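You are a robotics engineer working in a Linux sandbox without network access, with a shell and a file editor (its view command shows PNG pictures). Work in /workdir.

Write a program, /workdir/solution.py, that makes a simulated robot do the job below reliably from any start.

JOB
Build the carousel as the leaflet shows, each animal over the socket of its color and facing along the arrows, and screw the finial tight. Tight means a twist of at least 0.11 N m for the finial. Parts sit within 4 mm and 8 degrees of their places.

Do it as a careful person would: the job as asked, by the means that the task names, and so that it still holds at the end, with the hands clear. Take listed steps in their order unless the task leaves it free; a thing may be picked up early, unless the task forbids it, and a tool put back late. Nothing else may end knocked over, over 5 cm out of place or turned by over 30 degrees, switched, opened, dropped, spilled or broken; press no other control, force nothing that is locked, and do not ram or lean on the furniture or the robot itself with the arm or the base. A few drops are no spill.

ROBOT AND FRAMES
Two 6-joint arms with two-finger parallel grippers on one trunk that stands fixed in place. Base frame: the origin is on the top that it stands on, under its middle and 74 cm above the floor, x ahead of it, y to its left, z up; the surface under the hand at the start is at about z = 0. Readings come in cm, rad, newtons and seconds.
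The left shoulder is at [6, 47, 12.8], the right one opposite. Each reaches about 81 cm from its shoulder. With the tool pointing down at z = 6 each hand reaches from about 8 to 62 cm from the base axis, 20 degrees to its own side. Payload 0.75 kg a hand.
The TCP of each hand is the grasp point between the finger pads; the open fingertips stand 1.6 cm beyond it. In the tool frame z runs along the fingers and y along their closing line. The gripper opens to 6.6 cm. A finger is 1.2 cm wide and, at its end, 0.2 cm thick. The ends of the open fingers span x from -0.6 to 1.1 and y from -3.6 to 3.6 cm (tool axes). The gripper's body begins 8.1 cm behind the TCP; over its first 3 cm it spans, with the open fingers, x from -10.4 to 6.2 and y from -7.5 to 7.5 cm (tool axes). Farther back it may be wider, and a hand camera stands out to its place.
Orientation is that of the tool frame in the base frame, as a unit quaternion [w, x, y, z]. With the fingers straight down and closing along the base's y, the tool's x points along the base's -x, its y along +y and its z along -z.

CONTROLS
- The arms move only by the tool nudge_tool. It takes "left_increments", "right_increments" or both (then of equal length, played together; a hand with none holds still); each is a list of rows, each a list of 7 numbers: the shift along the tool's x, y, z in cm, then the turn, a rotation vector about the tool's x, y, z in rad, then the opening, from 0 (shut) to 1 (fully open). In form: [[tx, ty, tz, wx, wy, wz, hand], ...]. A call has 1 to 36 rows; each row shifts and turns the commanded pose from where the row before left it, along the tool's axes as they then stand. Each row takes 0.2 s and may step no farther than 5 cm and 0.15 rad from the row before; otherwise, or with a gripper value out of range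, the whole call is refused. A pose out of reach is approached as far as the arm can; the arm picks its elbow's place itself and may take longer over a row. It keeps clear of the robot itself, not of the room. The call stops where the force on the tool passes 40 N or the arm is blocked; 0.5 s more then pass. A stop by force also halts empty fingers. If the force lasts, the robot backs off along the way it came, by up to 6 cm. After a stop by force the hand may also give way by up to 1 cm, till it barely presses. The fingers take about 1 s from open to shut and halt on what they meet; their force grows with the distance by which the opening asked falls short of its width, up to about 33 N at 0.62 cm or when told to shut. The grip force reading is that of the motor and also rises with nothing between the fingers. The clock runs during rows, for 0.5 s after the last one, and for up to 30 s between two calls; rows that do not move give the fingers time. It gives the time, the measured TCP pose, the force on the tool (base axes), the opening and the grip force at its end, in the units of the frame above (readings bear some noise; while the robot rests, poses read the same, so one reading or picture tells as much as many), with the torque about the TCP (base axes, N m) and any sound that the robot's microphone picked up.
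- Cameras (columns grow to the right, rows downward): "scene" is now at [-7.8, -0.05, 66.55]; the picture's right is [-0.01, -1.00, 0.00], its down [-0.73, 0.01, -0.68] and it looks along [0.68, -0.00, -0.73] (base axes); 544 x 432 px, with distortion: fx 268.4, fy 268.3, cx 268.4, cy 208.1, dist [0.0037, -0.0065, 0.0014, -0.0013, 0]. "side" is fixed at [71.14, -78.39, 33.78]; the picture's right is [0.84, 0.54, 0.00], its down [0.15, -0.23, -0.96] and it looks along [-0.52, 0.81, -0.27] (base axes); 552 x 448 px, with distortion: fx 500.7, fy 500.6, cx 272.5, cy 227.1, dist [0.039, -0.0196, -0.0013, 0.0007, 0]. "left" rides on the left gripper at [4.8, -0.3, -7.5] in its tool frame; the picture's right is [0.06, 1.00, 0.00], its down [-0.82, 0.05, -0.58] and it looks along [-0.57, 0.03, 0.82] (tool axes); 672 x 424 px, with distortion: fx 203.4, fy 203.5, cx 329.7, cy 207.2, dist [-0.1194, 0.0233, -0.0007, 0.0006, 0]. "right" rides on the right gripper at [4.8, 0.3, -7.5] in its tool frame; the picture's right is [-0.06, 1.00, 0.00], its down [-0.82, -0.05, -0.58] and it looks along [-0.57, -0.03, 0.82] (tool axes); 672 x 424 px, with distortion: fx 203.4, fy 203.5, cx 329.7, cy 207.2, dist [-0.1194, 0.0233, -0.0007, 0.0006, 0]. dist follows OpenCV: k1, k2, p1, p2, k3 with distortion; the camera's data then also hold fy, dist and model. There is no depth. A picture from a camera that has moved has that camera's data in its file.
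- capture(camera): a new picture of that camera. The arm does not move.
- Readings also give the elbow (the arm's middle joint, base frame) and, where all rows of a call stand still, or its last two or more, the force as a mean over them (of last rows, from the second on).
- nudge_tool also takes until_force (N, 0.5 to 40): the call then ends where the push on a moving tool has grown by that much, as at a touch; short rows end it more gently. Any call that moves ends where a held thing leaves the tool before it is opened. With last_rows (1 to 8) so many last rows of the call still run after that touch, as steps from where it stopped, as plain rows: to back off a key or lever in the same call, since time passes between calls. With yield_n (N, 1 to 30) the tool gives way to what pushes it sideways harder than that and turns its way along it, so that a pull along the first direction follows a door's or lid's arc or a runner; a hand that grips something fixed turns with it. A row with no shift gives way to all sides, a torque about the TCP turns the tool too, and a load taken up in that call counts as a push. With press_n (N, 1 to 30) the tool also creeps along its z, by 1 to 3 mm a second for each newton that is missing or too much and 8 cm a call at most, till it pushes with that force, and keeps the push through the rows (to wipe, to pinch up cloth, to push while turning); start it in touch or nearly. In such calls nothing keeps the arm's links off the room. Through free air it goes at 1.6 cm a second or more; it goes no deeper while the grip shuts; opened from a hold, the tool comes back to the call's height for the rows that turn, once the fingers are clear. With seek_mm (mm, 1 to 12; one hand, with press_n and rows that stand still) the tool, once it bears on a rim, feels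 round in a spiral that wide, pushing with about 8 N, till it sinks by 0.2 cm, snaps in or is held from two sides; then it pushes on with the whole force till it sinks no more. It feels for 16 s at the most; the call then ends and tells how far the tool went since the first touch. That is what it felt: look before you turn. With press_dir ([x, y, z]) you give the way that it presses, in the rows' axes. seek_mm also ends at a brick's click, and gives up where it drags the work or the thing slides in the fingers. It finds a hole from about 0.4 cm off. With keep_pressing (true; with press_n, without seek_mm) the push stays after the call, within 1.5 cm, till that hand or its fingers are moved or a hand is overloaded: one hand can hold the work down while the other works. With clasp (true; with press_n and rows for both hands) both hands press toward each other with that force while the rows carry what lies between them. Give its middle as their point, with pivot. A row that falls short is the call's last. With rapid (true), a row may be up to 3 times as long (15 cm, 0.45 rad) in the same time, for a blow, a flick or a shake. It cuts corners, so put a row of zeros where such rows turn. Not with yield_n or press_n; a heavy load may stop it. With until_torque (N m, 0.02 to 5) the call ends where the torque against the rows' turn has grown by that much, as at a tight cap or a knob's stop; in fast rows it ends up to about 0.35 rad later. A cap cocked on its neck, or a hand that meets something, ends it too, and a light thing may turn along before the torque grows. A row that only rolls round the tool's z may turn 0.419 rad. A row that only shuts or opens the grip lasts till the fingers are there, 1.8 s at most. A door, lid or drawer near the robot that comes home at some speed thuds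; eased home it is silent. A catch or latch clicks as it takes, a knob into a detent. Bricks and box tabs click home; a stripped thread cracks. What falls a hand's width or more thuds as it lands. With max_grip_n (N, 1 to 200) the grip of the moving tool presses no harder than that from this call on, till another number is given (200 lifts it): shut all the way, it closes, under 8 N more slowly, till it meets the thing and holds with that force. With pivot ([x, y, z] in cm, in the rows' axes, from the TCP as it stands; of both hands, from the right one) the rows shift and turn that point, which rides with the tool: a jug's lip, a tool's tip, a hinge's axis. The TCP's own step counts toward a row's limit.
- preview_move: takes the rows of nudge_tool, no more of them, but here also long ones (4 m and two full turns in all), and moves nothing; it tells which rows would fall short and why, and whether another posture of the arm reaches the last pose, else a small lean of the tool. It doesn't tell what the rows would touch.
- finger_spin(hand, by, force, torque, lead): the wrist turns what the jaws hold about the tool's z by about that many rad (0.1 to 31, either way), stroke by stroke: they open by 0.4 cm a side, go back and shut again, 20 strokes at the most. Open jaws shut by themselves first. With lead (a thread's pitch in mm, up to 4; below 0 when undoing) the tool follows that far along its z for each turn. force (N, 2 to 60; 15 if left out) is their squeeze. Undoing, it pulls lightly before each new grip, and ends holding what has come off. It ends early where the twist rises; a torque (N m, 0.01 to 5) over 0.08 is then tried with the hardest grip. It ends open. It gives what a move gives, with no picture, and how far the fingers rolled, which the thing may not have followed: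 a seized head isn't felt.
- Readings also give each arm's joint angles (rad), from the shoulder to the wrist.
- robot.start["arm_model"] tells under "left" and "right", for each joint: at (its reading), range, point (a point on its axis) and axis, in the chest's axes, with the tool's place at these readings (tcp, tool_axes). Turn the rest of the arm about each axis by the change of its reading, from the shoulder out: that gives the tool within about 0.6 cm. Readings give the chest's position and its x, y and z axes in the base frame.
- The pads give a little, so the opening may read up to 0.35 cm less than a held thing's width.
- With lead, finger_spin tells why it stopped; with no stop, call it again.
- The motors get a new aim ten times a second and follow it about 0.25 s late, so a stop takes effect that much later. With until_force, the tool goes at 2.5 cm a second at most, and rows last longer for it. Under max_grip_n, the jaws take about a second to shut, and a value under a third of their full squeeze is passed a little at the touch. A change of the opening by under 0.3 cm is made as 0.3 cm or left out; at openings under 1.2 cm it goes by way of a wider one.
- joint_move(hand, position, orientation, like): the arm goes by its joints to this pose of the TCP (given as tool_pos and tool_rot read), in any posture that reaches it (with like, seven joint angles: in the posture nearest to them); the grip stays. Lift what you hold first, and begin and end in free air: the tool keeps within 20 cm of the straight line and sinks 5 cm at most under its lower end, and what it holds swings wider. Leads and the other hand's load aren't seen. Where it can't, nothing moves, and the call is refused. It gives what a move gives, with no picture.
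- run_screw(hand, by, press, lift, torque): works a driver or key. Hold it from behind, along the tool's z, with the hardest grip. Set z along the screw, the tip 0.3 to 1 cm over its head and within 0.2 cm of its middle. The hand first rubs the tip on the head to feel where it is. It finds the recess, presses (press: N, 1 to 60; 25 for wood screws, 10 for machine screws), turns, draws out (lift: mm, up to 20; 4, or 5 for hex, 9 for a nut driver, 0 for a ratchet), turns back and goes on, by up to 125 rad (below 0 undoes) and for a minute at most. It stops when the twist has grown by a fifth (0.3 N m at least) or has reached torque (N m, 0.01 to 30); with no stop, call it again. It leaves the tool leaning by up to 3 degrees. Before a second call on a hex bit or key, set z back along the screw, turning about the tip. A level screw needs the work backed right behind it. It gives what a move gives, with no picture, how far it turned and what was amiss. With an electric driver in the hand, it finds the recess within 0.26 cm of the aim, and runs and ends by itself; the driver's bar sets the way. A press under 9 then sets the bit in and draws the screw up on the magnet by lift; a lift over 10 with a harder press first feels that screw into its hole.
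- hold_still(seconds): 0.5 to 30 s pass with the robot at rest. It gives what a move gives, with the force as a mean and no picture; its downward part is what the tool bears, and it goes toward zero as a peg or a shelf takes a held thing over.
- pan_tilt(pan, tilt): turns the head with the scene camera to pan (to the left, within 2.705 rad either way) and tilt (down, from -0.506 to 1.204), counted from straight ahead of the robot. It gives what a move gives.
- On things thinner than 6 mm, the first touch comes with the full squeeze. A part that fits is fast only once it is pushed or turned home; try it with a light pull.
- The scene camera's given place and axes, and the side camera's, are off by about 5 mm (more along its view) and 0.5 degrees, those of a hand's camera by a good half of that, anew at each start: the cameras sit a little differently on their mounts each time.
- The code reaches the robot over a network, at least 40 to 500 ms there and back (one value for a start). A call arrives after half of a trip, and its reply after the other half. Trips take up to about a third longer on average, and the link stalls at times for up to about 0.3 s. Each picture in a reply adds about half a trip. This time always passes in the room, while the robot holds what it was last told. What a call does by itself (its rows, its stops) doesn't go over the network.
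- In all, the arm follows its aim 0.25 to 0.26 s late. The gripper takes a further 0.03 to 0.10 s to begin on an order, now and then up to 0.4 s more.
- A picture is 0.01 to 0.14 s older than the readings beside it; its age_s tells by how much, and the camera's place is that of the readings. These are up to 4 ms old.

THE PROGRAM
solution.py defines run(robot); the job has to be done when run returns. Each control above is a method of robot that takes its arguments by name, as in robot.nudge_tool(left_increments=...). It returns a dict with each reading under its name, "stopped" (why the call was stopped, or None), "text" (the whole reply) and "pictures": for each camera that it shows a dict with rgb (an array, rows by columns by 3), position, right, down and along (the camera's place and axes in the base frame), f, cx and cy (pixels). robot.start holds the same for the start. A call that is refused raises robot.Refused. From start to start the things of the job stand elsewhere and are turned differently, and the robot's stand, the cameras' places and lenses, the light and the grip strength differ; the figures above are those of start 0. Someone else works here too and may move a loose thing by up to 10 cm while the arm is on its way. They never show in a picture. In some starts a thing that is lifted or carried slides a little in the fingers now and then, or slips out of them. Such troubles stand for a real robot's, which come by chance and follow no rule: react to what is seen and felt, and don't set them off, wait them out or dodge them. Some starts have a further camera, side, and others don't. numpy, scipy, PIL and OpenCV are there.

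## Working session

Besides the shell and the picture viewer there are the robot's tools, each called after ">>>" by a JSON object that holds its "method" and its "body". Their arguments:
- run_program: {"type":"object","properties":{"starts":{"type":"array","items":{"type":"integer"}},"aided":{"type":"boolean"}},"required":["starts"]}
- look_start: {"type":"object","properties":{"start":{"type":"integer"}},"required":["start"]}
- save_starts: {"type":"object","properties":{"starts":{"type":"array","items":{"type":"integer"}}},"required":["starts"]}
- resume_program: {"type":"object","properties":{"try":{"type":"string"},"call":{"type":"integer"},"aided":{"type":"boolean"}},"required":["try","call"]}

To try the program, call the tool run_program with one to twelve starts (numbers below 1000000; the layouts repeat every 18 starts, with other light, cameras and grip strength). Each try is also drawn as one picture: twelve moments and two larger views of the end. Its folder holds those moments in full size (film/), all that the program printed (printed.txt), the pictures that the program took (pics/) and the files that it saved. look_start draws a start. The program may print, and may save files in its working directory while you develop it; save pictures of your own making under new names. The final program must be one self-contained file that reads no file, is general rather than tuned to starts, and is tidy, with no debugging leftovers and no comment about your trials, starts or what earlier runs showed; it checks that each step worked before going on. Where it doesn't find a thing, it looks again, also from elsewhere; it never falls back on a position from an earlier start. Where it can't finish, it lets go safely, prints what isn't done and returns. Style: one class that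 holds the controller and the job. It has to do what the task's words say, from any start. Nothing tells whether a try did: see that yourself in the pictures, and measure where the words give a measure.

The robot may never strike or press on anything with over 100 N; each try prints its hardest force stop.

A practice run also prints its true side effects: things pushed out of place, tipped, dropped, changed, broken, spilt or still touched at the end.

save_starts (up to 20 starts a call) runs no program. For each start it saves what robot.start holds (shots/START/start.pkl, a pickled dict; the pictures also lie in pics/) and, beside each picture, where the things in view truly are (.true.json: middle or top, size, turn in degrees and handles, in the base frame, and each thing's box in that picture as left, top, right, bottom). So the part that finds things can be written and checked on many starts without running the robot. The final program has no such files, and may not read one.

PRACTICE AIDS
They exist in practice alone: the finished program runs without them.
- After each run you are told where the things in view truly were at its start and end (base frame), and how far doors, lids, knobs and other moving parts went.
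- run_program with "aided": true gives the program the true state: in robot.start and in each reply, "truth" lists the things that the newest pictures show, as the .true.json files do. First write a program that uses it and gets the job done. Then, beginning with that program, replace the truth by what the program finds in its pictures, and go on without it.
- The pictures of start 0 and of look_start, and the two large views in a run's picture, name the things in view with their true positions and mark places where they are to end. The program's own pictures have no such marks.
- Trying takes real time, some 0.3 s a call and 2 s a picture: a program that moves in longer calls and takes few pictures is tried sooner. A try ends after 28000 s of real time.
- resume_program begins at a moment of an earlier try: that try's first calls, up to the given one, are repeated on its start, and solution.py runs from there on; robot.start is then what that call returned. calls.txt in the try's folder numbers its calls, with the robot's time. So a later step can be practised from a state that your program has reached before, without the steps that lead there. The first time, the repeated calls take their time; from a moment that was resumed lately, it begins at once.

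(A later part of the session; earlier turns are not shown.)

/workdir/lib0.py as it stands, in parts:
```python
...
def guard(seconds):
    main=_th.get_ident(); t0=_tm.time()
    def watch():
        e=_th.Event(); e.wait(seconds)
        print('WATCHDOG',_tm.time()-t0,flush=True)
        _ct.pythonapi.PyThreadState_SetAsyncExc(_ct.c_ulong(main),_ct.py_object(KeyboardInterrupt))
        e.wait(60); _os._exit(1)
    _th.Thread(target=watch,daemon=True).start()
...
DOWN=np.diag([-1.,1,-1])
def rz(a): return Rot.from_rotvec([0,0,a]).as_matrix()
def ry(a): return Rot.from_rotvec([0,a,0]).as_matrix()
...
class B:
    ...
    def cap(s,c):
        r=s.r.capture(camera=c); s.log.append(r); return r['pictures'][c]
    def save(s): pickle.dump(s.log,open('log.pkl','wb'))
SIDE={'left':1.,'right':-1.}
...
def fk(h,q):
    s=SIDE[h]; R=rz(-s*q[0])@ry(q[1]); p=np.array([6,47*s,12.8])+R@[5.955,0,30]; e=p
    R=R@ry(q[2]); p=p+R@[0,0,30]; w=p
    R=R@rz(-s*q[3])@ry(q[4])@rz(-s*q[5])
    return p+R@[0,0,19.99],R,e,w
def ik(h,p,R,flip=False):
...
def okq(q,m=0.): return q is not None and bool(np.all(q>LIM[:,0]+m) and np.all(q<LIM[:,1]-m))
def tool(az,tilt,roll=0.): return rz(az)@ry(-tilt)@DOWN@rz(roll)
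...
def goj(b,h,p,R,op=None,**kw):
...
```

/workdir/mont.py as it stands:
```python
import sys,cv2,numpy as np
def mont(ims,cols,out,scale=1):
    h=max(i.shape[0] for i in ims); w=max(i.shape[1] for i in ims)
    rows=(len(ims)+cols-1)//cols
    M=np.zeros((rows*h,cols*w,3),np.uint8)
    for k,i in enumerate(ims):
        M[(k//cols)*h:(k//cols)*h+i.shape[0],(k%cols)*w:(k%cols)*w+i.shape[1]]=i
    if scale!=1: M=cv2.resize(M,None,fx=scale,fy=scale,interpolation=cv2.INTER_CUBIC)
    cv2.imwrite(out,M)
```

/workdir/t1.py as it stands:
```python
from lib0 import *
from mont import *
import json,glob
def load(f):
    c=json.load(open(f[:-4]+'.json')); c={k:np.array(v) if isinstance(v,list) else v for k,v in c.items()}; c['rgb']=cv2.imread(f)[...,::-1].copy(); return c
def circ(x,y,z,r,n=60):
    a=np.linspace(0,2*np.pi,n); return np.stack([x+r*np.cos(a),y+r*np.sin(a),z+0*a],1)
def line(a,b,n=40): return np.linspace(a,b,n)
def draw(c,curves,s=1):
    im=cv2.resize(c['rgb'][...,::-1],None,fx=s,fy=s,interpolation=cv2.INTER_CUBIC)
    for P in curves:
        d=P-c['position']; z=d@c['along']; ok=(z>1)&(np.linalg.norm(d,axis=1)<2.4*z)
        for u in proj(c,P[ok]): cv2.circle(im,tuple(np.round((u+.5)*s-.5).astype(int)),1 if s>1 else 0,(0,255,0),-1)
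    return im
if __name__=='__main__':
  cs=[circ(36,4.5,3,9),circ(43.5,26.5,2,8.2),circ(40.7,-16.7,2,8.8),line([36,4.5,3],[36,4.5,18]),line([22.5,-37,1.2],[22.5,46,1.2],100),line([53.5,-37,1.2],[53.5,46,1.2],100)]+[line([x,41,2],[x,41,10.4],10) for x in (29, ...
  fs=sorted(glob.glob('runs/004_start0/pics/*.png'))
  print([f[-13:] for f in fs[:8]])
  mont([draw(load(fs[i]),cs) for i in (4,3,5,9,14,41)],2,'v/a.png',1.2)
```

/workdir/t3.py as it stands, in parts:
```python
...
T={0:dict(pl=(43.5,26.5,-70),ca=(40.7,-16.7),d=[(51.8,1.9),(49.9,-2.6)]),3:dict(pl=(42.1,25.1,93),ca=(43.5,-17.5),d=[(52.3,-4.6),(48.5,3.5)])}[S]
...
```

```bash
cd /workdir; timeout 500 python3 t3.py 3 | head -1; cat > t4.py <<'E'
from lib0 import *
from scipy.optimize import least_squares
np.set_printoptions(precision=2,suppress=True,linewidth=200)
d=pickle.load(open('shots/0/start.pkl','rb'))
def mount(h):
    s=SIDE[h]; al=np.array([-.5725,.0346*s,.8192]); ri=np.array([.0603*s,.9982,0]); al/=np.linalg.norm(al); ri-=al*(al@ri); ri/=np.linalg.norm(ri)
    return np.array([4.75,-.28*s,-7.5]),np.stack([ri,np.cross(al,ri),al],1)
def data(S,h):
    o=[]
    for f,p,R,P,Q,r,n in pickle.load(open(f'cal{S}.pkl','rb')):
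        if h not in f or r>.3: continue
        m,M=mount(h); Rt=R@M.T; pt=p-Rt@m; Qt=Q@M.T; Pt=P-Qt@m
        o.append((ik(h,pt,Rt),pt,Rt,Pt,Qt,n,p,P))
    return o
if __name__=='__main__':
  for S,h in ((0,'left'),(3,'right')):
    for q,pt,Rt,Pt,Qt,n,p,P in data(S,h):
        w=Rot.from_matrix(Qt@Rt.T).as_rotvec(); Z=rz(SIDE[h]*q[0])
        print(q,'dp arm',Z@(Pt-pt),'w arm',Z@np.degrees(w),'w tool',Rt.T@np.degrees(w),n)
E
python3 t4.py
```

```text
{'bx': 34.48, 'by': 4.51, 'br': 8.46, 'bz': 2.5, 'x0': 22.61, 'x1': 53.35, 'y0': -37.37, 'y1': 46.41, 'plz': 1.86, 'caz': 1.98, 'sr': 0.97, 'sz': 3.21, 'srad': 5.82, 'sa': -0.01}
[ 0.9   0.29  1.1  -0.    1.77  0.9 ] dp arm [ 0.5  -0.54 -0.11] w arm [ 3.48 -1.67  1.23] w tool [-0.85 -3.74 -1.29] 330
[ 0.92 -0.37  2.    0.05  1.34  1.22] dp arm [ 0.57 -0.2   0.05] w arm [ 3.11 -1.46  0.57] w tool [ 0.32 -3.47  0.05] 277
[ 0.65  0.02  1.56 -0.    1.54 -0.91] dp arm [ 0.2  -0.1   0.01] w arm [ 2.78 -1.51  0.73] w tool [-2.9   1.29 -0.67] 291
[ 0.67  0.04  1.54 -0.01  1.54 -0.9 ] dp arm [ 0.21 -0.12  0.  ] w arm [ 2.78 -1.5   0.71] w tool [-2.92  1.25 -0.65] 320
[ 0.6  -0.31  1.87 -0.17  1.27 -2.27] dp arm [0.37 0.06 0.38] w arm [ 2.37 -1.36  0.39] w tool [0.6  2.69 0.14] 281
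[0.53 0.12 1.51 0.19 1.29 2.77] dp arm [ 0.43 -0.11 -0.13] w arm [ 2.9  -0.65  0.64] w tool [ 3.02 -0.31  0.15] 288
[0.52 0.15 1.49 0.19 1.29 2.77] dp arm [ 0.44 -0.11 -0.15] w arm [ 2.9  -0.63  0.65] w tool [ 3.02 -0.34  0.13] 271
[ 0.49 -0.07  1.53  0.16  1.52 -0.75] dp arm [ 0.08 -0.11 -0.09] w arm [ 2.65 -1.3   1.36] w tool [-3.06  0.85 -0.72] 268
[ 0.66 -0.22  2.11  0.22  0.98  2.12] dp arm [ 0.36 -0.34 -0.07] w arm [ 3.15 -1.08  0.11] w tool [ 2.63 -1.81  0.94] 185
[ 0.64 -0.23  2.12  0.22  0.98  2.1 ] dp arm [ 0.34 -0.32 -0.08] w arm [ 3.19 -1.13  0.12] w tool [ 2.66 -1.88  0.95] 181
[ 0.62  0.14  1.64 -0.03  1.27 -1.05] dp arm [ 0.21 -0.16  0.02] w arm [ 2.56 -1.4   0.02] w tool [-2.48  1.53  0.18] 329
[0.61 0.14 1.62 0.03 1.11 2.69] dp arm [ 0.48 -0.29  0.07] w arm [ 2.93 -1.01  0.04] w tool [ 3.   -0.29  0.76] 253
[0.6  0.14 1.64 0.04 1.1  2.68] dp arm [ 0.49 -0.31  0.05] w arm [ 2.96 -0.97 -0.03] w tool [ 2.98 -0.39  0.79] 249
[ 0.49  0.17  1.26  0.18  1.51 -2.2 ] dp arm [ 0.21  0.02 -0.15] w arm [ 2.48 -0.93  1.25] w tool [ 0.71  2.78 -0.55] 326
[ 1.01  0.21  1.33 -0.06  1.04 -2.69] dp arm [ 0.46 -0.39  0.24] w arm [ 2.16 -1.22  0.33] w tool [1.32 1.97 0.8 ] 321
[ 0.99  0.21  1.34 -0.05  1.05 -2.72] dp arm [ 0.51 -0.42  0.23] w arm [ 2.25 -1.21  0.33] w tool [1.44 1.97 0.82] 327
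[ 1.1  -0.29  1.89 -0.4   1.15 -1.97] dp arm [ 0.63 -0.39  0.51] w arm [ 2.44 -1.61 -0.2 ] w tool [-0.48  2.84  0.54] 313
[1.14 0.17 1.28 0.06 1.61 2.1 ] dp arm [ 0.77 -0.38 -0.16] w arm [ 3.4  -1.23  1.14] w tool [ 2.86 -2.36 -0.8 ] 325
[1.13 0.17 1.25 0.06 1.65 2.1 ] dp arm [ 0.75 -0.38 -0.12] w arm [ 3.36 -1.23  1.21] w tool [ 2.82 -2.34 -0.89] 320
[ 0.55 -0.26  1.83  0.06  1.29 -1.68] dp arm [0.06 0.06 0.04] w arm [ 2.32 -1.44  0.7 ] w tool [-1.22  2.54  0.06] 269
[ 0.2  -0.13  1.66  0.44  1.26 -2.4 ] dp arm [-0.02  0.22 -0.41] w arm [ 2.21 -0.44  1.2 ] w tool [ 1.19  2.25 -0.07] 272
[ 0.19 -0.09  1.59  0.44  1.28 -2.41] dp arm [ 0.06  0.26 -0.46] w arm [ 2.13 -0.27  1.28] w tool [ 1.28  2.13 -0.23] 249
[ 0.64 -0.21  1.92  0.01  1.28 -1.51] dp arm [0.08 0.   0.01] w arm [ 2.6  -1.61  0.23] w tool [-1.77  2.5   0.15] 261
[ 0.73 -0.43  1.93 -0.1   1.23 -1.25] dp arm [ 0.07 -0.12  0.22] w arm [ 2.34 -1.89  0.52] w tool [-2.51  1.71  0.31] 254
[ 0.82 -0.41  1.9  -0.14  1.23 -1.16] dp arm [ 0.22 -0.15  0.27] w arm [ 2.26 -1.76  0.5 ] w tool [-2.5   1.47  0.23] 245
[ 0.41 -0.26  1.99  0.4   1.13  1.76] dp arm [ 0.14 -0.14 -0.19] w arm [ 3.06 -0.84  0.69] w tool [ 1.78 -2.66  0.54] 219
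[ 0.63 -0.03  1.8   0.01  1.31 -1.51] dp arm [ 0.18  0.03 -0.01] w arm [ 2.64 -1.32  0.08] w tool [-1.49  2.55  0.1 ] 275
[ 0.65 -0.04  1.78  0.01  1.35 -1.49] dp arm [ 0.21  0.02 -0.02] w arm [ 2.69 -1.34  0.17] w tool [-1.55  2.58 -0.02] 267
[ 0.45 -0.24  1.77  0.31  1.22  2.79] dp arm [ 0.33 -0.   -0.08] w arm [ 2.64 -0.55  1.02] w tool [ 2.87 -0.19  0.24] 298
[ 0.9   0.17  1.25 -0.13  1.49 -2.28] dp arm [ 0.5  -0.16  0.2 ] w arm [ 2.59 -1.29  0.89] w tool [ 0.85  2.87 -0.42] 379
[ 0.91  0.16  1.28 -0.13  1.48 -2.27] dp arm [ 0.51 -0.19  0.19] w arm [ 2.67 -1.29  0.82] w tool [ 0.88  2.92 -0.37] 398
[ 0.58 -0.15  1.9  -0.2   0.91 -2.37] dp arm [ 0.34 -0.3   0.38] w arm [ 2.1  -1.29 -0.39] w tool [0.45 2.19 1.1 ] 293
[ 0.41 -0.09  1.87  0.33  0.87 -2.11] dp arm [-0.07 -0.11 -0.11] w arm [ 2.2  -0.91  0.12] w tool [0.01 2.06 1.2 ] 319
[ 0.44 -0.1   1.87  0.31  0.86 -2.06] dp arm [-0.05 -0.1  -0.09] w arm [ 2.15 -0.91  0.13] w tool [-0.09  2.03  1.16] 321
[ 0.88  0.12  1.34 -0.    1.69  0.88] dp arm [ 0.   -0.12  0.06] w arm [-0.25  0.22 -3.12] w tool [ 0.31 -0.02  3.12] 325
[ 0.66  0.26  1.51  0.2   1.15 -0.74] dp arm [ 0.02 -0.1  -0.01] w arm [ 0.43  0.99 -2.81] w tool [-0.09  0.49  2.97] 257
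[ 0.71 -0.04  1.99  0.01  0.76  2.78] dp arm [ 0.04 -0.21  0.03] w arm [ 1.26  0.24 -2.7 ] w tool [ 0.11 -0.2   2.98] 218
[ 0.73 -0.05  2.   -0.    0.75  2.81] dp arm [ 0.05 -0.23  0.03] w arm [ 1.32  0.22 -2.64] w tool [ 0.14 -0.19  2.95] 211
[ 0.51  0.08  1.6   0.03  1.38 -1.81] dp arm [-0.01 -0.21 -0.01] w arm [ 0.02  0.46 -3.15] w tool [-0.4   0.16  3.15] 191
[ 1.17 -0.    1.87 -0.09  1.1   0.44] dp arm [-0.   -0.02  0.02] w arm [ 0.25 -0.03 -2.96] w tool [0.33 0.1  2.95] 238
[ 1.14  0.    1.86 -0.09  1.1   0.4 ] dp arm [ 0.04 -0.02 -0.03] w arm [ 0.19 -0.02 -2.99] w tool [0.42 0.07 2.96] 237
[ 0.95 -0.05  1.69  0.01  1.45  1.28] dp arm [ 0.01 -0.07  0.06] w arm [-0.13  0.15 -3.11] w tool [ 0.2  -0.24  3.1 ] 281
[1.12 0.12 1.29 0.04 1.53 2.56] dp arm [-0.09  0.03 -0.02] w arm [ 0.08  0.15 -3.02] w tool [-0.46 -0.32  2.97] 232
[1.15 0.12 1.31 0.04 1.52 2.59] dp arm [-0.17  0.05 -0.04] w arm [ 0.01  0.02 -2.93] w tool [-0.54 -0.21  2.87] 226
[ 0.6   0.11  1.49 -0.01  1.26 -2.73] dp arm [-0.   -0.16  0.04] w arm [ 0.54  0.18 -3.03] w tool [-0.38 -0.08  3.06] 333
[ 0.56  0.14  1.49  0.02  1.32 -1.6 ] dp arm [ 0.04 -0.11 -0.04] w arm [ 0.29  0.48 -3.03] w tool [-0.42  0.29  3.04] 238
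[ 0.53  0.19  1.42  0.03  1.34 -1.62] dp arm [-0.01 -0.14 -0.05] w arm [ 0.28  0.44 -3.06] w tool [-0.37  0.29  3.06] 238
[ 0.71 -0.16  1.99 -0.24  0.94 -0.91] dp arm [-0.06 -0.07  0.02] w arm [ 0.81 -0.45 -2.73] w tool [0.05 0.3  2.87] 249
[ 0.64  0.16  1.47  0.05  1.39 -0.43] dp arm [ 0.03 -0.08  0.04] w arm [ 0.13  0.54 -3.1 ] w tool [0.07 0.44 3.12] 236
[ 0.65  0.17  1.45  0.06  1.4  -0.42] dp arm [ 0.06 -0.09  0.02] w arm [ 0.12  0.62 -3.1 ] w tool [0.05 0.51 3.12] 244
[ 0.91 -0.09  1.86 -0.02  0.99  2.84] dp arm [-0.02 -0.23  0.08] w arm [ 1.14  0.1  -2.76] w tool [ 0.04 -0.15  2.99] 219
[ 0.65  0.1   1.76 -0.23  1.06 -0.67] dp arm [ 0.02 -0.05  0.02] w arm [ 0.28 -0.3  -3.03] w tool [0.08 0.51 3.01] 243
[ 0.6   0.11  1.78 -0.22  1.02 -0.71] dp arm [-0.07 -0.04  0.06] w arm [ 0.22 -0.39 -3.06] w tool [0.22 0.51 3.04] 228
```

```bash
cd /workdir; cat > t5.py <<'E'
from t4 import *
def frames(h,q):
    s=SIDE[h]; o=[]; p=np.array([6,47*s,12.8]); R=rz(-s*q[0]); o.append((p,np.array([0,0,-s])))
    o.append((p,R[:,1])); R=R@ry(q[1]); p=p+R@[5.955,0,30]; o.append((p,R[:,1])); R=R@ry(q[2]); p=p+R@[0,0,30]
    o.append((p,-s*R[:,2])); R=R@rz(-s*q[3]); o.append((p,R[:,1])); R=R@ry(q[4]); o.append((p,-s*R[:,2])); R=R@rz(-s*q[5])
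    return o,p+19.99*R[:,2],R
def grav(h,q):
    o,p,R=frames(h,q); w=o[3][0]; e=o[2][0]; sh=o[1][0]
    ms=[(1,sh+(e-sh)*.7,.8),(2,e+(w-e)*.35,.32),(2,e+(w-e)*.85,.41),(5,w+R@[-.8,0,11],.75)]
    return np.array([sum(m*9.81*np.cross(c-o[j][0],[0,0,-1])@o[j][1]/100 for k,c,m in ms if k>=j) for j in range(6)])
def model(h,q,x,mode):
    G=grav(h,q); dq=x[:6]*.01+np.r_[0,x[12:17]]*G*.01
    P,Q=fk(h,q+dq)[:2]
    if mode>=1: p0=fk(h,q)[0]; P=p0+(P-p0)*(1+x[17])+x[18:21]
    return P+Q@x[6:9],Q@Rot.from_rotvec(x[9:12]*.01).as_matrix()
if __name__=='__main__':
 for S in (0,3):
  for h in SIDE:
    D=data(S,h); m,_=mount(h)
    for mode in (-1,0,1):
        def f(x,raw=False):
            r=[]
            for q,pt,Rt,Pt,Qt,n,p,P in D:
                a,A=model(h,q,x,mode); r.append(np.r_[(a+A@m-P)*10,np.degrees(Rot.from_matrix(A@Qt.T).as_rotvec())*5])
            return np.array(r) if raw else np.r_[np.ravel(r),x*.03,x[12:17]*(1e3 if mode<0 else 0)]
        x=least_squares(f,np.zeros(21),loss='soft_l1').x; r=f(x,True)
        print(S,h,mode,'rms mm',r[:,:3].std(0),'deg',r[:,3:].std(0)/5,'off',np.degrees(x[:6]*.01),'cam',x[6:9],np.degrees(x[9:12]*.01),'k',x[12:17],x[17:] if mode==1 else '')
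E
python3 t5.py
```

```text
0 left -1 rms mm [1.12 1.07 0.67] deg [0.16 0.22 0.12] off [ 1.91 -0.01  0.66 -3.39 -1.98  1.34] cam [ 0.17 -0.19 -0.28] [ 0.14 -0.28 -1.34] k [ 0. -0. -0. -0. -0.] 
0 left 0 rms mm [0.97 1.21 0.45] deg [0.18 0.19 0.11] off [ 1.91 -0.39  2.04 -3.39 -1.99  1.33] cam [ 0.16 -0.2  -0.25] [ 0.17 -0.28 -1.33] k [ 0.12 -0.65 -0.1   0.25 -2.36] 
0 left 1 rms mm [0.67 0.43 0.42] deg [0.07 0.12 0.07] off [ 0.9   0.41 -0.19 -3.23 -1.41  0.82] cam [ 0.18 -0.12 -0.32] [ 0.06 -0.36 -0.82] k [ 0.01 -0.06 -0.55 -0.85 -4.97] [-0.1  -0.56 -0.35 -0.29]
0 right -1 rms mm [1.01 1.48 1.24] deg [0.18 0.2  0.1 ] off [-1.   -1.02  1.12  2.78 -1.47 -0.21] cam [ 0.41 -0.09 -0.4 ] [-0.25  0.1  -0.21] k [ 0.  0.  0. -0. -0.] 
0 right 0 rms mm [1.08 1.23 1.04] deg [0.16 0.18 0.11] off [-1.01 -2.04 -1.97  2.79 -1.2  -0.21] cam [ 0.37 -0.09 -0.23] [-0.21  0.05 -0.22] k [ 0.29  1.4   1.21  0.38 -0.25] 
0 right 1 rms mm [0.65 0.69 1.05] deg [0.14 0.14 0.09] off [-0.12 -0.41 -3.66  2.56 -0.42  0.28] cam [ 0.36 -0.05 -0.84] [-0.27  0.1   0.27] k [ 0.11  1.29 -0.34  0.12  1.07] [-0.16  0.04 -0.61 -0.75]
3 left -1 rms mm [0.8  0.6  0.79] deg [0.14 0.12 0.08] off [ 0.59  0.07  0.38 -1.16 -0.43 -0.92] cam [-0.17  0.26 -0.36] [-0.2  -0.35  0.92] k [ 0. -0. -0. -0. -0.] 
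3 left 0 rms mm [0.83 0.67 0.75] deg [0.1  0.11 0.09] off [ 0.58 -0.03  0.52 -1.19 -0.43 -0.93] cam [-0.17  0.26 -0.38] [-0.18 -0.35  0.92] k [ 0.04 -0.05 -1.14 -0.43  0.93] 
3 left 1 rms mm [0.62 0.55 0.63] deg [0.07 0.08 0.07] off [ 0.14  2.15 -4.84 -1.15  0.06 -1.14] cam [-0.17  0.3  -0.42] [-0.24 -0.39  1.14] k [ 0.02  1.31 -1.66 -1.9  -1.06] [-0.85 -0.18  0.05 -0.27]
3 right -1 rms mm [1.17 0.5  0.38] deg [0.08 0.18 0.06] off [-0.04  0.17 -0.26 -0.26  0.34  1.53] cam [-0.    0.04 -0.01] [-0.01  0.07  1.53] k [ 0.  0. -0. -0. -0.] 
3 right 0 rms mm [1.18 0.46 0.41] deg [0.07 0.18 0.06] off [-0.04 -0.16  0.09 -0.26  0.36  1.53] cam [-0.01  0.04  0.01] [-0.01  0.07  1.53] k [ 0.1  -0.18 -0.33  0.2  -0.1 ] 
3 right 1 rms mm [0.79 0.33 0.4 ] deg [0.05 0.15 0.07] off [ 0.74  1.59 -1.8  -0.41  0.82  1.94] cam [-0.02  0.05 -0.07] [-0.06  0.1   1.94] k [ 0.05 -0.27 -1.5   0.8   3.37] [-0.7  -0.   -0.34 -0.06]
```

```bash
cd /workdir
cat lib0.py > solution.py; cat >> solution.py <<'E'
def run(robot):
    guard(500)
    b=B(robot); b.log.append(robot.start)
    T={t['name']:t for t in robot.start.get('truth',[])} if isinstance(robot.start.get('truth'),list) else {}
    if not T: print(str(robot.start.get('truth'))[:300])
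    def near(n,x,y): return n in T and abs(T[n]['centre'][0]-x)+abs(T[n]['centre'][1]-y)<1
    def look(h,p,az,t,roll=0,op=None):
        R=tool(az,t,roll)
        if not okq(ik(h,p,R)): print('unreach',p); return
        if op is not None: goj(b,h,p,R,op)
        goj(b,h,p,R,op); b.cap(h)
    for h in ('left','right'): goj(b,h,[22,40*SIDE[h],24],DOWN)
    if near('wooden rabbit',18.8,36.8):
        look('left',[21.5,36.8,12],0,0); look('left',[21.5,36.8,5],0,0)
        look('left',[19.8,36.8,5],0,-.3)
        goj(b,'left',[22,30,24],DOWN)
        h='left'; p=np.array([34.5,6,26]); R=tool(-.7,.52,np.pi); goj(b,h,p,R); q=ik(h,p,R)
        for j in (0,1,2,4,3):
            for d,n in [(.03,6)]+[(.002,1)]*7+[(-.03,6)]+[(-.002,1)]*7+[(-.01,8)]*3+[(.01,8)]*4:
                rows=[]
                for i in range(n):
                    q=q+np.eye(6)[j]*d/n; rows+=b.rows(h,*fk(h,q)[:2])
                b.last=robot.nudge_tool(left_increments=rows); b.log.append(dict(b.last,h=h,cmd=b.cmd[h],n=n,j=j,d=d))
    if near('wooden whale',12.7,4.2):
        look('left',[17,8,14],0,0); look('left',[15.5,4.2,5],0,0); look('left',[14,4.2,5],0,-.3)
        for op in (.75,.5,.25,.1,0,1): look('left',[19,10,8],0,0,0,op)
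        goj(b,'left',[20,30,22],DOWN)
        look('right',[15,-22,14],0,0); look('right',[12,-24,6],0,0); look('right',[10,-24,6],1.5,.5); look('right',[10,-24,6],0,-.5); look('right',[10,-24,6],-1.2,.4)
        for op in (.75,.5,.25,.1,0,1): look('right',[14,-14,10],0,0,0,op)
    if near('wooden duck',18.3,-21.3):
        look('right',[21,-21.3,12],0,0); look('right',[21,-21.3,5],0,0); look('right',[19.3,-21.3,5],0,-.3)
        goj(b,'right',[19,-24,14],DOWN); look('right',[17,-8,6],1.3,.75);look('right',[17,-6,3.5],1.3,.75)
    if near('wooden duck',19.1,-5.9):
        look('right',[29,-18,14],0,0); look('right',[29,-20,10],1.5,.7); look('right',[29.5,-19,4.5],1.5,.8)
        goj(b,'right',[25,-25,20],DOWN)
        goj(b,'left',[28,18,24],tool(-1,.5)); look('left',[31.5,8.5,21],-1,.8); look('left',[31.5,8.5,16],-1,.9); look('left',[31.5,8.5,10],-1,.9)
        look('left',[31,9,23],-.7,.5,np.pi); look('left',[33,6.5,22.5],-.7,.5,np.pi)
        goj(b,'left',[33,25,22],tool(-.3,.5,np.pi)); look('left',[41,37,14],.0,.5,np.pi)
    b.save()
E
cat > mock0.py <<'E'
import pickle,sys,json,numpy as np
class M:
    class Refused(Exception): pass
    def __init__(s,k):
        s.start=pickle.load(open(f'shots/{k}/start.pkl','rb')); s.n=0; s.c=0
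        s.start['truth']=json.load(open(f'shots/{k}/pics/000_scene.true.json'))['things']
    def nudge_tool(s,**k): s.n+=1; return s.start
    def capture(s,camera): s.c+=1; return s.start
    def __getattr__(s,a): return lambda **k: s.start
import solution
solution.B.save=lambda s:None
for k in sys.argv[1:]:
    m=M(k); solution.run(m); print('calls',m.n,'pics',m.c)
E
timeout 100 python3 mock0.py 7 13 2 8 2>&1 | tail -12; python3 -c "
import pickle
L=pickle.load(open('runs/005_start0/log.pkl','rb')); print(str(L[0]['truth'])[:200])"
```

```text
calls 123 pics 3
calls 36 pics 20
calls 12 pics 5
calls 18 pics 9
[{'name': 'brass washer', 'centre': [26.0, 17.0, 2.2], 'size': [3.2, 3.2, 0.4], 'yaw': -90.0, 'tilt': 0, 'foot_top_z': [2.0, 2.4]}, {'name': 'carousel platform', 'centre': [43.5, 26.5, 2.7], 'size': [
```

>>> {"method": "run_program", "body": {"starts": [7,13,2,8], "aided": true}}

```text
start 7: the program ran to its end; ended at 224 s after 126 calls; force stops 0; side effects: none; picture: runs/006_start7/film.png
truly, at the start (base frame, cm): brass washer middle [26.0, 17.0, 2.2], turned -90.0 degrees; carousel platform middle [43.5, 26.5, 2.7], turned -70.0 degrees; column drum middle [52.1, -0.7, 3.0], turned -90.0 degrees; column drum middle [49.2, 9.0, 3.0], turned -90.0 degrees; striped canopy middle [41.5, -17.7, 3.3], turned -176.0 degrees; crown ring middle [41.0, -38.2, 1.3], turned -166.0 degrees; carousel pole middle [29.0, 41.0, 5.8], turned -90.0 degrees; short bead middle [27.6, -21.2, 1.8], turned 79.0 degrees; wooden duck middle [20.3, -20.8, 1.9], turned 52.0 degrees; carousel pole middle [35.0, 41.0, 5.8], turned -90.0 degrees; long bead middle [22.8, -13.4, 2.6], turned -114.0 degrees; wooden whale middle [16.7, 22.9, 1.6],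 turned 104.0 degrees; carousel pole middle [41.0, 41.0, 5.8], turned -90.0 degrees; short bead middle [36.9, -31.2, 1.8], turned 148.0 degrees; wooden rabbit middle [18.8, 36.8, 0.8], turned -99.0 degrees; carousel pole middle [47.0, 41.0, 5.8], turned -90.0 degrees
truly, at the end (base frame, cm): brass washer middle [26.0, 17.0, 2.2], turned -90.0 degrees; carousel platform middle [43.5, 26.5, 2.7], turned -70.0 degrees; column drum middle [52.1, -0.7, 3.0], turned -90.0 degrees; column drum middle [49.2, 9.0, 3.0], turned -90.0 degrees; striped canopy middle [41.5, -17.7, 3.3], turned -176.0 degrees; crown ring middle [41.0, -38.2, 1.3], turned -166.0 degrees; carousel pole middle [29.0, 41.0, 5.8], turned -90.0 degrees; short bead middle [27.6, -21.2, 1.8], turned 79.0 degrees; wooden duck middle [20.3, -20.8, 1.9], turned 52.0 degrees; carousel pole middle [35.0, 41.0, 5.8], turned -90.0 degrees; long bead middle [22.8, -13.4, 2.6], turned -114.0 degrees; wooden whale middle [16.7, 22.9, 1.6], turned 104.0 degrees; carousel pole middle [41.0, 41.0, 5.8], turned -90.0 degrees; short bead middle [36.9, -31.2, 1.8], turned 148.0 degrees; wooden rabbit middle [18.8, 36.8, 0.8], turned -99.0 degrees; carousel pole middle [47.0, 41.0, 5.8], turned -90.0 degrees

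start 13: the program ran to its end; ended at 80 s after 56 calls; force stops 0; side effects: none; picture: runs/006_start13/film.png
truly, at the start (base frame, cm): brass washer middle [21.0, 12.0, 2.2], turned -90.0 degrees; carousel platform middle [38.5, 21.5, 2.7], turned -70.0 degrees; column drum middle [44.3, -8.8, 3.0], turned -67.0 degrees; column drum middle [45.8, 7.5, 3.0], turned 31.0 degrees; striped canopy middle [36.4, -21.3, 3.3], turned -88.0 degrees; crown ring middle [46.9, -39.7, 1.8], turned -59.0 degrees; carousel pole middle [24.0, 36.0, 5.8], turned -90.0 degrees; short bead middle [18.5, -16.2, 1.8], turned 165.0 degrees; wooden duck middle [28.7, -41.8, 3.1], turned -88.0 degrees; carousel pole middle [30.0, 36.0, 5.8], turned -90.0 degrees; long bead middle [23.9, -40.3, 2.6], turned -27.0 degrees; wooden whale middle [12.7, 4.2, 0.8], turned -104.0 degrees; carousel pole middle [36.0, 36.0, 5.8], turned -90.0 degrees; short bead middle [30.4, -34.7, 1.8], turned 2.0 degrees; wooden rabbit middle [22.3, 20.4, 3.2], turned -65.0 degrees; carousel pole middle [42.0, 36.0, 5.8], turned -90.0 degrees
truly, at the end (base frame, cm): brass washer middle [21.0, 12.0, 2.2], turned -90.0 degrees; carousel platform middle [38.5, 21.5, 2.7], turned -70.0 degrees; column drum middle [44.3, -8.8, 3.0], turned -67.0 degrees; column drum middle [45.8, 7.5, 3.0], turned 31.0 degrees; striped canopy middle [36.4, -21.3, 3.3], turned -88.0 degrees; crown ring middle [46.9, -39.7, 1.8], turned -59.0 degrees; carousel pole middle [24.0, 36.0, 5.8], turned -90.0 degrees; short bead middle [18.5, -16.2, 1.8], turned 165.0 degrees; wooden duck middle [28.7, -41.8, 3.1], turned -88.0 degrees; carousel pole middle [30.0, 36.0, 5.8], turned -90.0 degrees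; long bead middle [23.9, -40.3, 2.6], turned -27.0 degrees; wooden whale middle [12.7, 4.2, 0.8], turned -104.0 degrees; carousel pole middle [36.0, 36.0, 5.8], turned -90.0 degrees; short bead middle [30.4, -34.7, 1.8], turned 2.0 degrees; wooden rabbit middle [22.3, 20.4, 3.2], turned -65.0 degrees; carousel pole middle [42.0, 36.0, 5.8], turned -90.0 degrees

start 2: the program ran to its end; ended at 58 s after 17 calls; force stops 0; side effects: none; picture: runs/006_start2/film.png
truly, at the start (base frame, cm): brass washer middle [26.0, 17.0, 2.2], turned -90.0 degrees; carousel platform middle [43.5, 26.5, 2.7], turned -70.0 degrees; column drum middle [46.3, 11.8, 3.0], turned -66.0 degrees; column drum middle [51.0, 5.9, 3.0], turned -54.0 degrees; striped canopy middle [43.5, -17.5, 3.3], turned -90.0 degrees; crown ring middle [47.2, -39.2, 0.6], turned -114.0 degrees; carousel pole middle [29.0, 41.0, 5.8], turned -90.0 degrees; short bead middle [26.3, -18.8, 1.8], turned 93.0 degrees; wooden duck middle [18.3, -21.3, 0.8], turned 93.0 degrees; carousel pole middle [35.0, 41.0, 5.8], turned -90.0 degrees; long bead middle [29.3, -36.1, 2.6], turned -19.0 degrees; wooden whale middle [30.1, 18.7, 2.8], turned 93.0 degrees; carousel pole middle [41.0, 41.0, 5.8], turned -90.0 degrees; short bead middle [54.6, -38.8, 0.6], turned -92.0 degrees; wooden rabbit middle [17.1, 29.8, 2.0], turned -64.0 degrees; carousel pole middle [47.0, 41.0, 5.8], turned -90.0 degrees
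truly, at the end (base frame, cm): brass washer middle [26.0, 17.0, 2.2], turned -90.0 degrees; carousel platform middle [43.5, 26.5, 2.7], turned -70.0 degrees; column drum middle [46.3, 11.8, 3.0], turned -66.0 degrees; column drum middle [51.0, 5.9, 3.0], turned -54.0 degrees; striped canopy middle [43.5, -17.5, 3.3], turned -90.0 degrees; crown ring middle [47.2, -39.2, 0.6], turned -114.0 degrees; carousel pole middle [29.0, 41.0, 5.8], turned -90.0 degrees; short bead middle [26.3, -18.8, 1.8], turned 93.0 degrees; wooden duck middle [18.3, -21.3, 0.8], turned 93.0 degrees; carousel pole middle [35.0, 41.0, 5.8], turned -90.0 degrees; long bead middle [29.3, -36.1, 2.6], turned -19.0 degrees; wooden whale middle [30.1, 18.7, 2.8], turned 93.0 degrees; carousel pole middle [41.0, 41.0, 5.8], turned -90.0 degrees; short bead middle [54.6, -38.8, 0.6], turned -92.0 degrees; wooden rabbit middle [17.1, 29.8, 2.0], turned -64.0 degrees; carousel pole middle [47.0, 41.0, 5.8], turned -90.0 degrees

start 8: the program ran to its end; ended at 87 s after 27 calls; force stops 0; side effects: none; picture: runs/006_start8/film.png
truly, at the start (base frame, cm): brass washer middle [26.0, 17.0, 2.2], turned -90.0 degrees; carousel platform middle [43.5, 26.5, 2.7], turned -70.0 degrees; column drum middle [47.5, -1.1, 3.0], turned -5.0 degrees; column drum middle [50.7, 10.7, 3.0], turned -44.0 degrees; striped canopy middle [43.5, -17.5, 3.3], turned -90.0 degrees; crown ring middle [54.8, -37.2, 1.3], turned 81.0 degrees; carousel pole middle [29.0, 41.0, 5.8], turned -90.0 degrees; short bead middle [10.0, -32.4, 0.6], turned 122.0 degrees; wooden duck middle [19.1, -5.9, 1.9], turned 144.0 degrees; carousel pole middle [35.0, 41.0, 5.8], turned -90.0 degrees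; long bead middle [26.5, -37.4, 2.6], turned 41.0 degrees; wooden whale middle [19.8, 32.8, 1.6], turned 6.0 degrees; carousel pole middle [41.0, 41.0, 5.8], turned -90.0 degrees; short bead middle [35.6, -36.4, 1.8], turned 141.0 degrees; wooden rabbit middle [27.8, 29.4, 3.2], turned -101.0 degrees; carousel pole middle [47.0, 41.0, 5.8], turned -90.0 degrees
truly, at the end (base frame, cm): brass washer middle [26.0, 17.0, 2.2], turned -90.0 degrees; carousel platform middle [43.5, 26.5, 2.7], turned -70.0 degrees; column drum middle [47.5, -1.1, 3.0], turned -5.0 degrees; column drum middle [50.7, 10.7, 3.0], turned -44.0 degrees; striped canopy middle [43.5, -17.5, 3.3], turned -90.0 degrees; crown ring middle [54.8, -37.2, 1.3], turned 81.0 degrees; carousel pole middle [29.0, 41.0, 5.8], turned -90.0 degrees; short bead middle [10.0, -32.4, 0.6], turned 122.0 degrees; wooden duck middle [19.1, -5.9, 1.9], turned 144.0 degrees; carousel pole middle [35.0, 41.0, 5.8], turned -90.0 degrees; long bead middle [26.5, -37.4, 2.6], turned 41.0 degrees; wooden whale middle [19.8, 32.8, 1.6], turned 6.0 degrees; carousel pole middle [41.0, 41.0, 5.8], turned -90.0 degrees; short bead middle [35.6, -36.4, 1.8], turned 141.0 degrees; wooden rabbit middle [27.8, 29.4, 3.2], turned -101.0 degrees; carousel pole middle [47.0, 41.0, 5.8], turned -90.0 degrees
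```

```bash
cd /workdir; python3 - <<'E'
from lib0 import *
from mont import *
L=pickle.load(open('runs/006_start7/log.pkl','rb'))
prev=None; rows={}
for l in L:
    if 'cmd' not in l: continue
    p=np.array(l['left_tool_pos'])
    if 'j' in l:
        q=ik('left',*l['cmd']); J=(fk('left',q+np.eye(6)[l['j']]*1e-4)[0]-fk('left',q)[0])/1e-4
        d=p-prev; a=d@J/(J@J); rows.setdefault(l['j'],[]).append(f"{l['d']*1000:.0f}:{a*1000:.1f}({np.linalg.norm(d-a*J)*10:.1f})")
    prev=p
for j in rows: print(j,' '.join(rows[j]))
def P(s): return [list(l['pictures'].values())[0] for l in pickle.load(open(f'runs/006_start{s}/log.pkl','rb'))[1:] if l.get('pictures')]
A={s:P(s) for s in (7,13,2,8)}
sel=[(7,1),(7,2),(13,1),(13,2),(2,1),(2,2),(2,4),(8,2),(13,10),(13,11),(13,12),(13,13)]
mont([cv2.rotate(A[s][i]['rgb'][...,::-1].copy(),cv2.ROTATE_180)[150:400,190:490] for s,i in sel],4,'v/a.png',1.5)
E
```

```text
0 30:30.5(2.8) 2:0.3(0.1) 2:0.1(0.1) 2:3.1(0.2) 2:1.8(0.2) 2:4.2(0.1) 2:0.6(0.1) 2:2.7(0.2) -30:-25.9(1.9) -2:-1.7(0.4) -2:-1.7(0.1) -2:-1.0(0.1) -2:-4.3(0.5) -2:-2.6(0.3) -2:-1.2(0.2) -2:-1.2(0.2) -10:-10.1(0.5) -10:-8.7(0.1) -10:-12.4(0.2) 10:5.4(0.2) 10:10.8(0.1) 10:7.5(0.6) 10:12.9(0.3)
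1 30:25.1(0.9) 2:1.2(0.0) 2:0.4(0.5) 2:5.1(0.4) 2:0.0(0.0) 2:0.2(0.1) 2:6.5(0.8) 2:0.1(0.1) -30:-5.3(0.4) -2:-4.4(0.5) -2:-0.7(0.2) -2:-2.5(1.1) -2:-0.8(0.1) -2:-4.8(1.0) -2:-1.8(0.2) -2:-0.5(0.2) -10:-13.9(0.9) -10:-8.8(0.6) -10:-12.4(0.6) 10:-0.8(0.3) 10:0.7(0.7) 10:13.0(0.5) 10:5.1(1.1)
2 30:26.4(1.2) 2:4.9(0.5) 2:1.5(0.6) 2:0.7(0.1) 2:1.9(0.1) 2:5.9(0.1) 2:0.5(0.3) 2:0.2(0.0) -30:-17.6(1.2) -2:-5.0(0.1) -2:-1.4(1.1) -2:-1.4(0.1) -2:-1.3(0.3) -2:-0.1(0.2) -2:-2.8(1.2) -2:-0.4(0.1) -10:-9.0(0.2) -10:-8.4(0.2) -10:-14.0(0.5) 10:5.4(1.6) 10:6.1(0.6) 10:8.7(0.6) 10:12.6(0.4)
4 30:31.5(1.3) 2:0.4(1.3) 2:5.3(0.1) 2:0.4(0.1) 2:0.2(0.1) 2:0.6(0.1) 2:5.5(0.1) 2:0.0(0.0) -30:-16.7(0.9) -2:-6.1(0.2) -2:0.0(0.2) -2:-0.2(0.1) -2:-1.4(0.1) -2:-3.9(0.5) -2:-11.3(0.2) -2:0.6(0.1) -10:-5.9(0.6) -10:-8.2(0.8) -10:-10.8(0.2) 10:5.2(1.0) 10:15.6(0.1) 10:1.6(0.1) 10:13.1(0.1)
3 30:22.9(1.3) 2:-0.3(0.2) 2:8.7(0.2) 2:0.3(0.1) 2:0.0(0.0) 2:0.1(0.1) 2:12.9(0.3) 2:-0.3(0.2) -30:-31.2(0.7) -2:-0.8(0.1) -2:-0.1(0.1) -2:-5.3(0.2) -2:0.0(0.0) -2:0.0(0.0) -2:-4.2(0.1) -2:0.1(0.1) -10:-9.7(0.2) -10:-11.6(0.3) -10:-3.9(0.4) 10:-0.6(0.1) 10:6.0(0.9) 10:9.9(0.2) 10:10.3(0.2)
```

View /workdir/v/a.png

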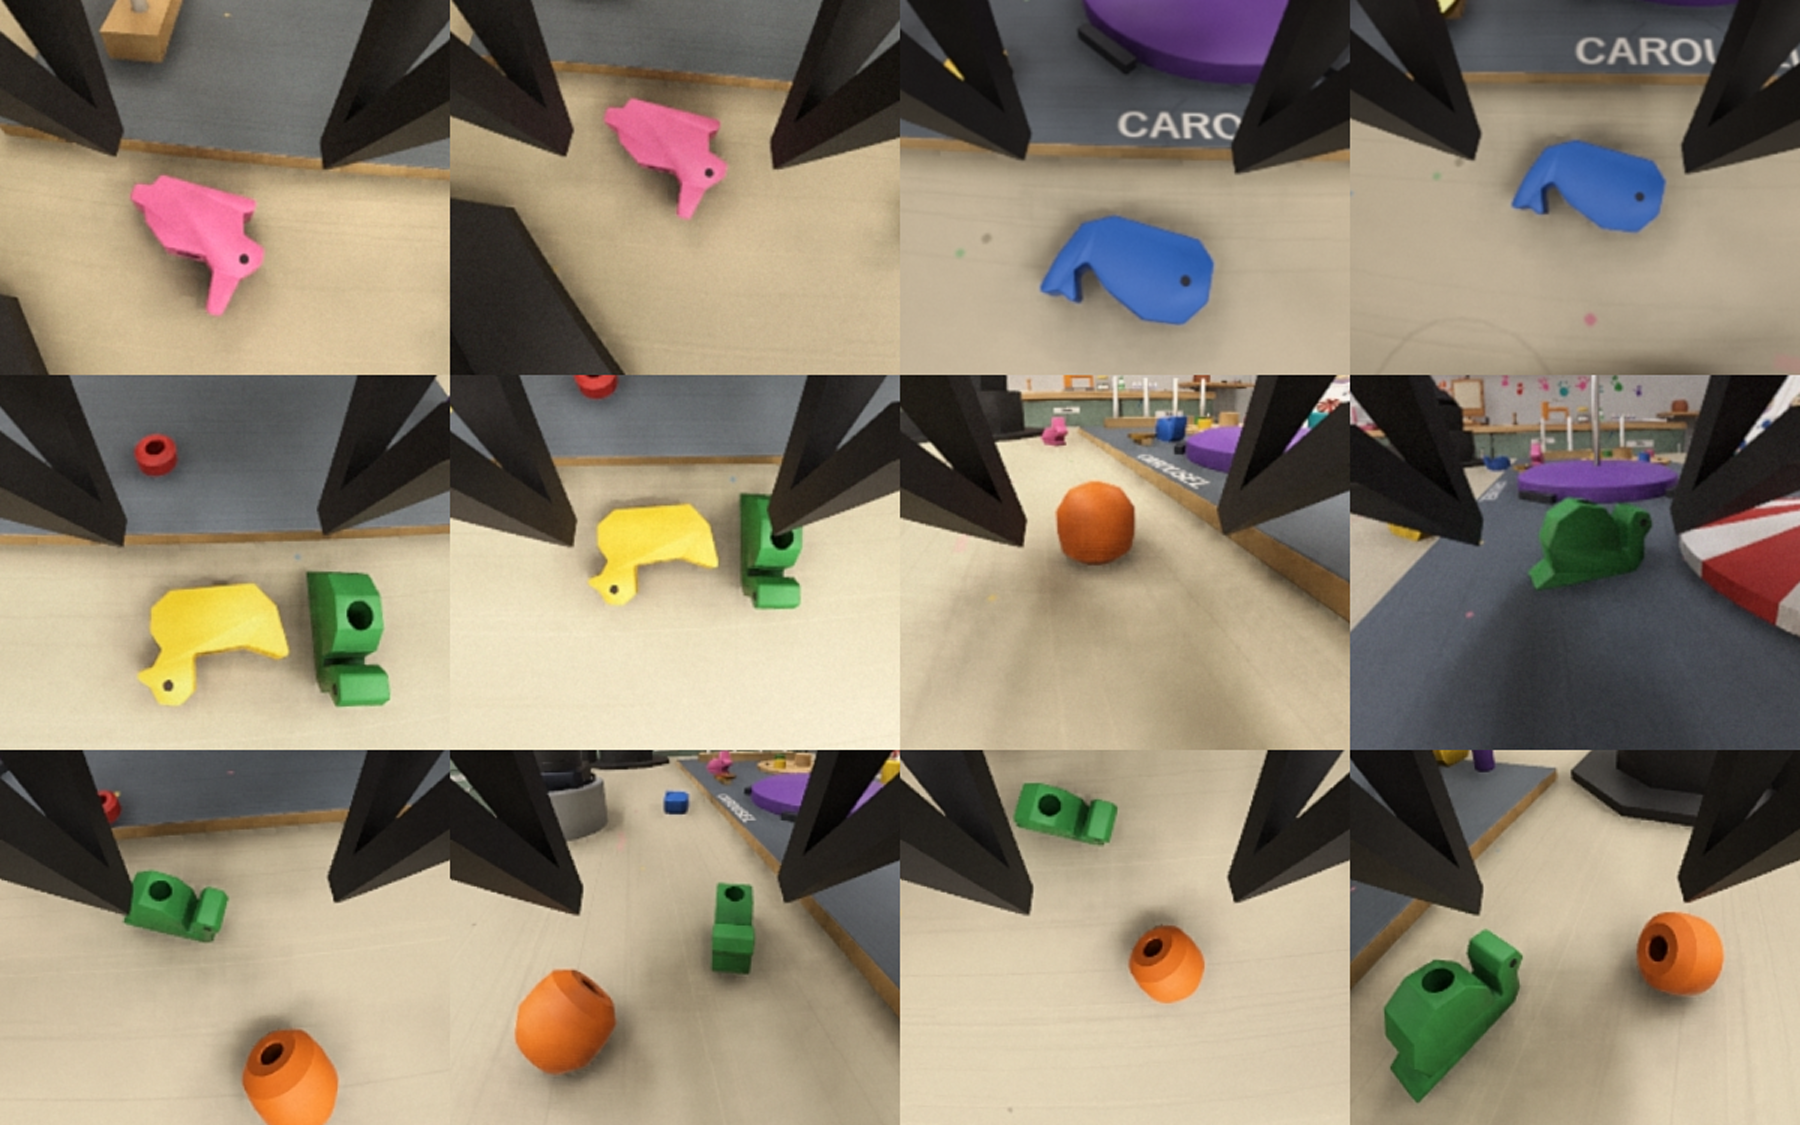

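```bash
cd /workdir
python3 - <<'E'
from lib0 import *
from mont import *
def P(s): return [(list(l['pictures'].values())[0],L[i].get('left_width')) for L in [pickle.load(open(f'runs/006_start{s}/log.pkl','rb'))] for i,l in enumerate(L[1:]) if l.get('pictures')]
A=P(13); print([a[1] for a in A[3:9]])
def grid(a,x0,y0,s,step=20):
    a=cv2.resize(a,None,fx=s,fy=s,interpolation=cv2.INTER_CUBIC)
    for x in range(-(-x0//step)*step,x0+a.shape[1]//s,step):
        for y in range(-(-y0//step)*step,y0+a.shape[0]//s,step): cv2.circle(a,(int((x-x0+.5)*s),int((y-y0+.5)*s)),1,(0,255,0),-1)
        cv2.putText(a,str(x),(int((x-x0)*s)-12,10),0,.35,(0,0,255))
    for y in range(-(-y0//step)*step,y0+a.shape[0]//s,step): cv2.putText(a,str(y),(0,int((y-y0)*s)+4),0,.35,(0,0,255))
    return a
g=lambda a:(255*(a/255.)**.55).astype(np.uint8)
mont([grid(g(A[i][0]['rgb'][150:424,100:560,::-1]),100,150,2) for i in (8,4,5,7)],2,'v/a.png')
B=P(8)
mont([cv2.rotate(B[i][0]['rgb'][...,::-1].copy(),cv2.ROTATE_180)[100:400,190:490] for i in (3,4,5,6,7,8)],3,'v/b.png',2)
E
```

```text
[5.01, 3.3, 1.71, 0.59, 0.0, 6.61]
```

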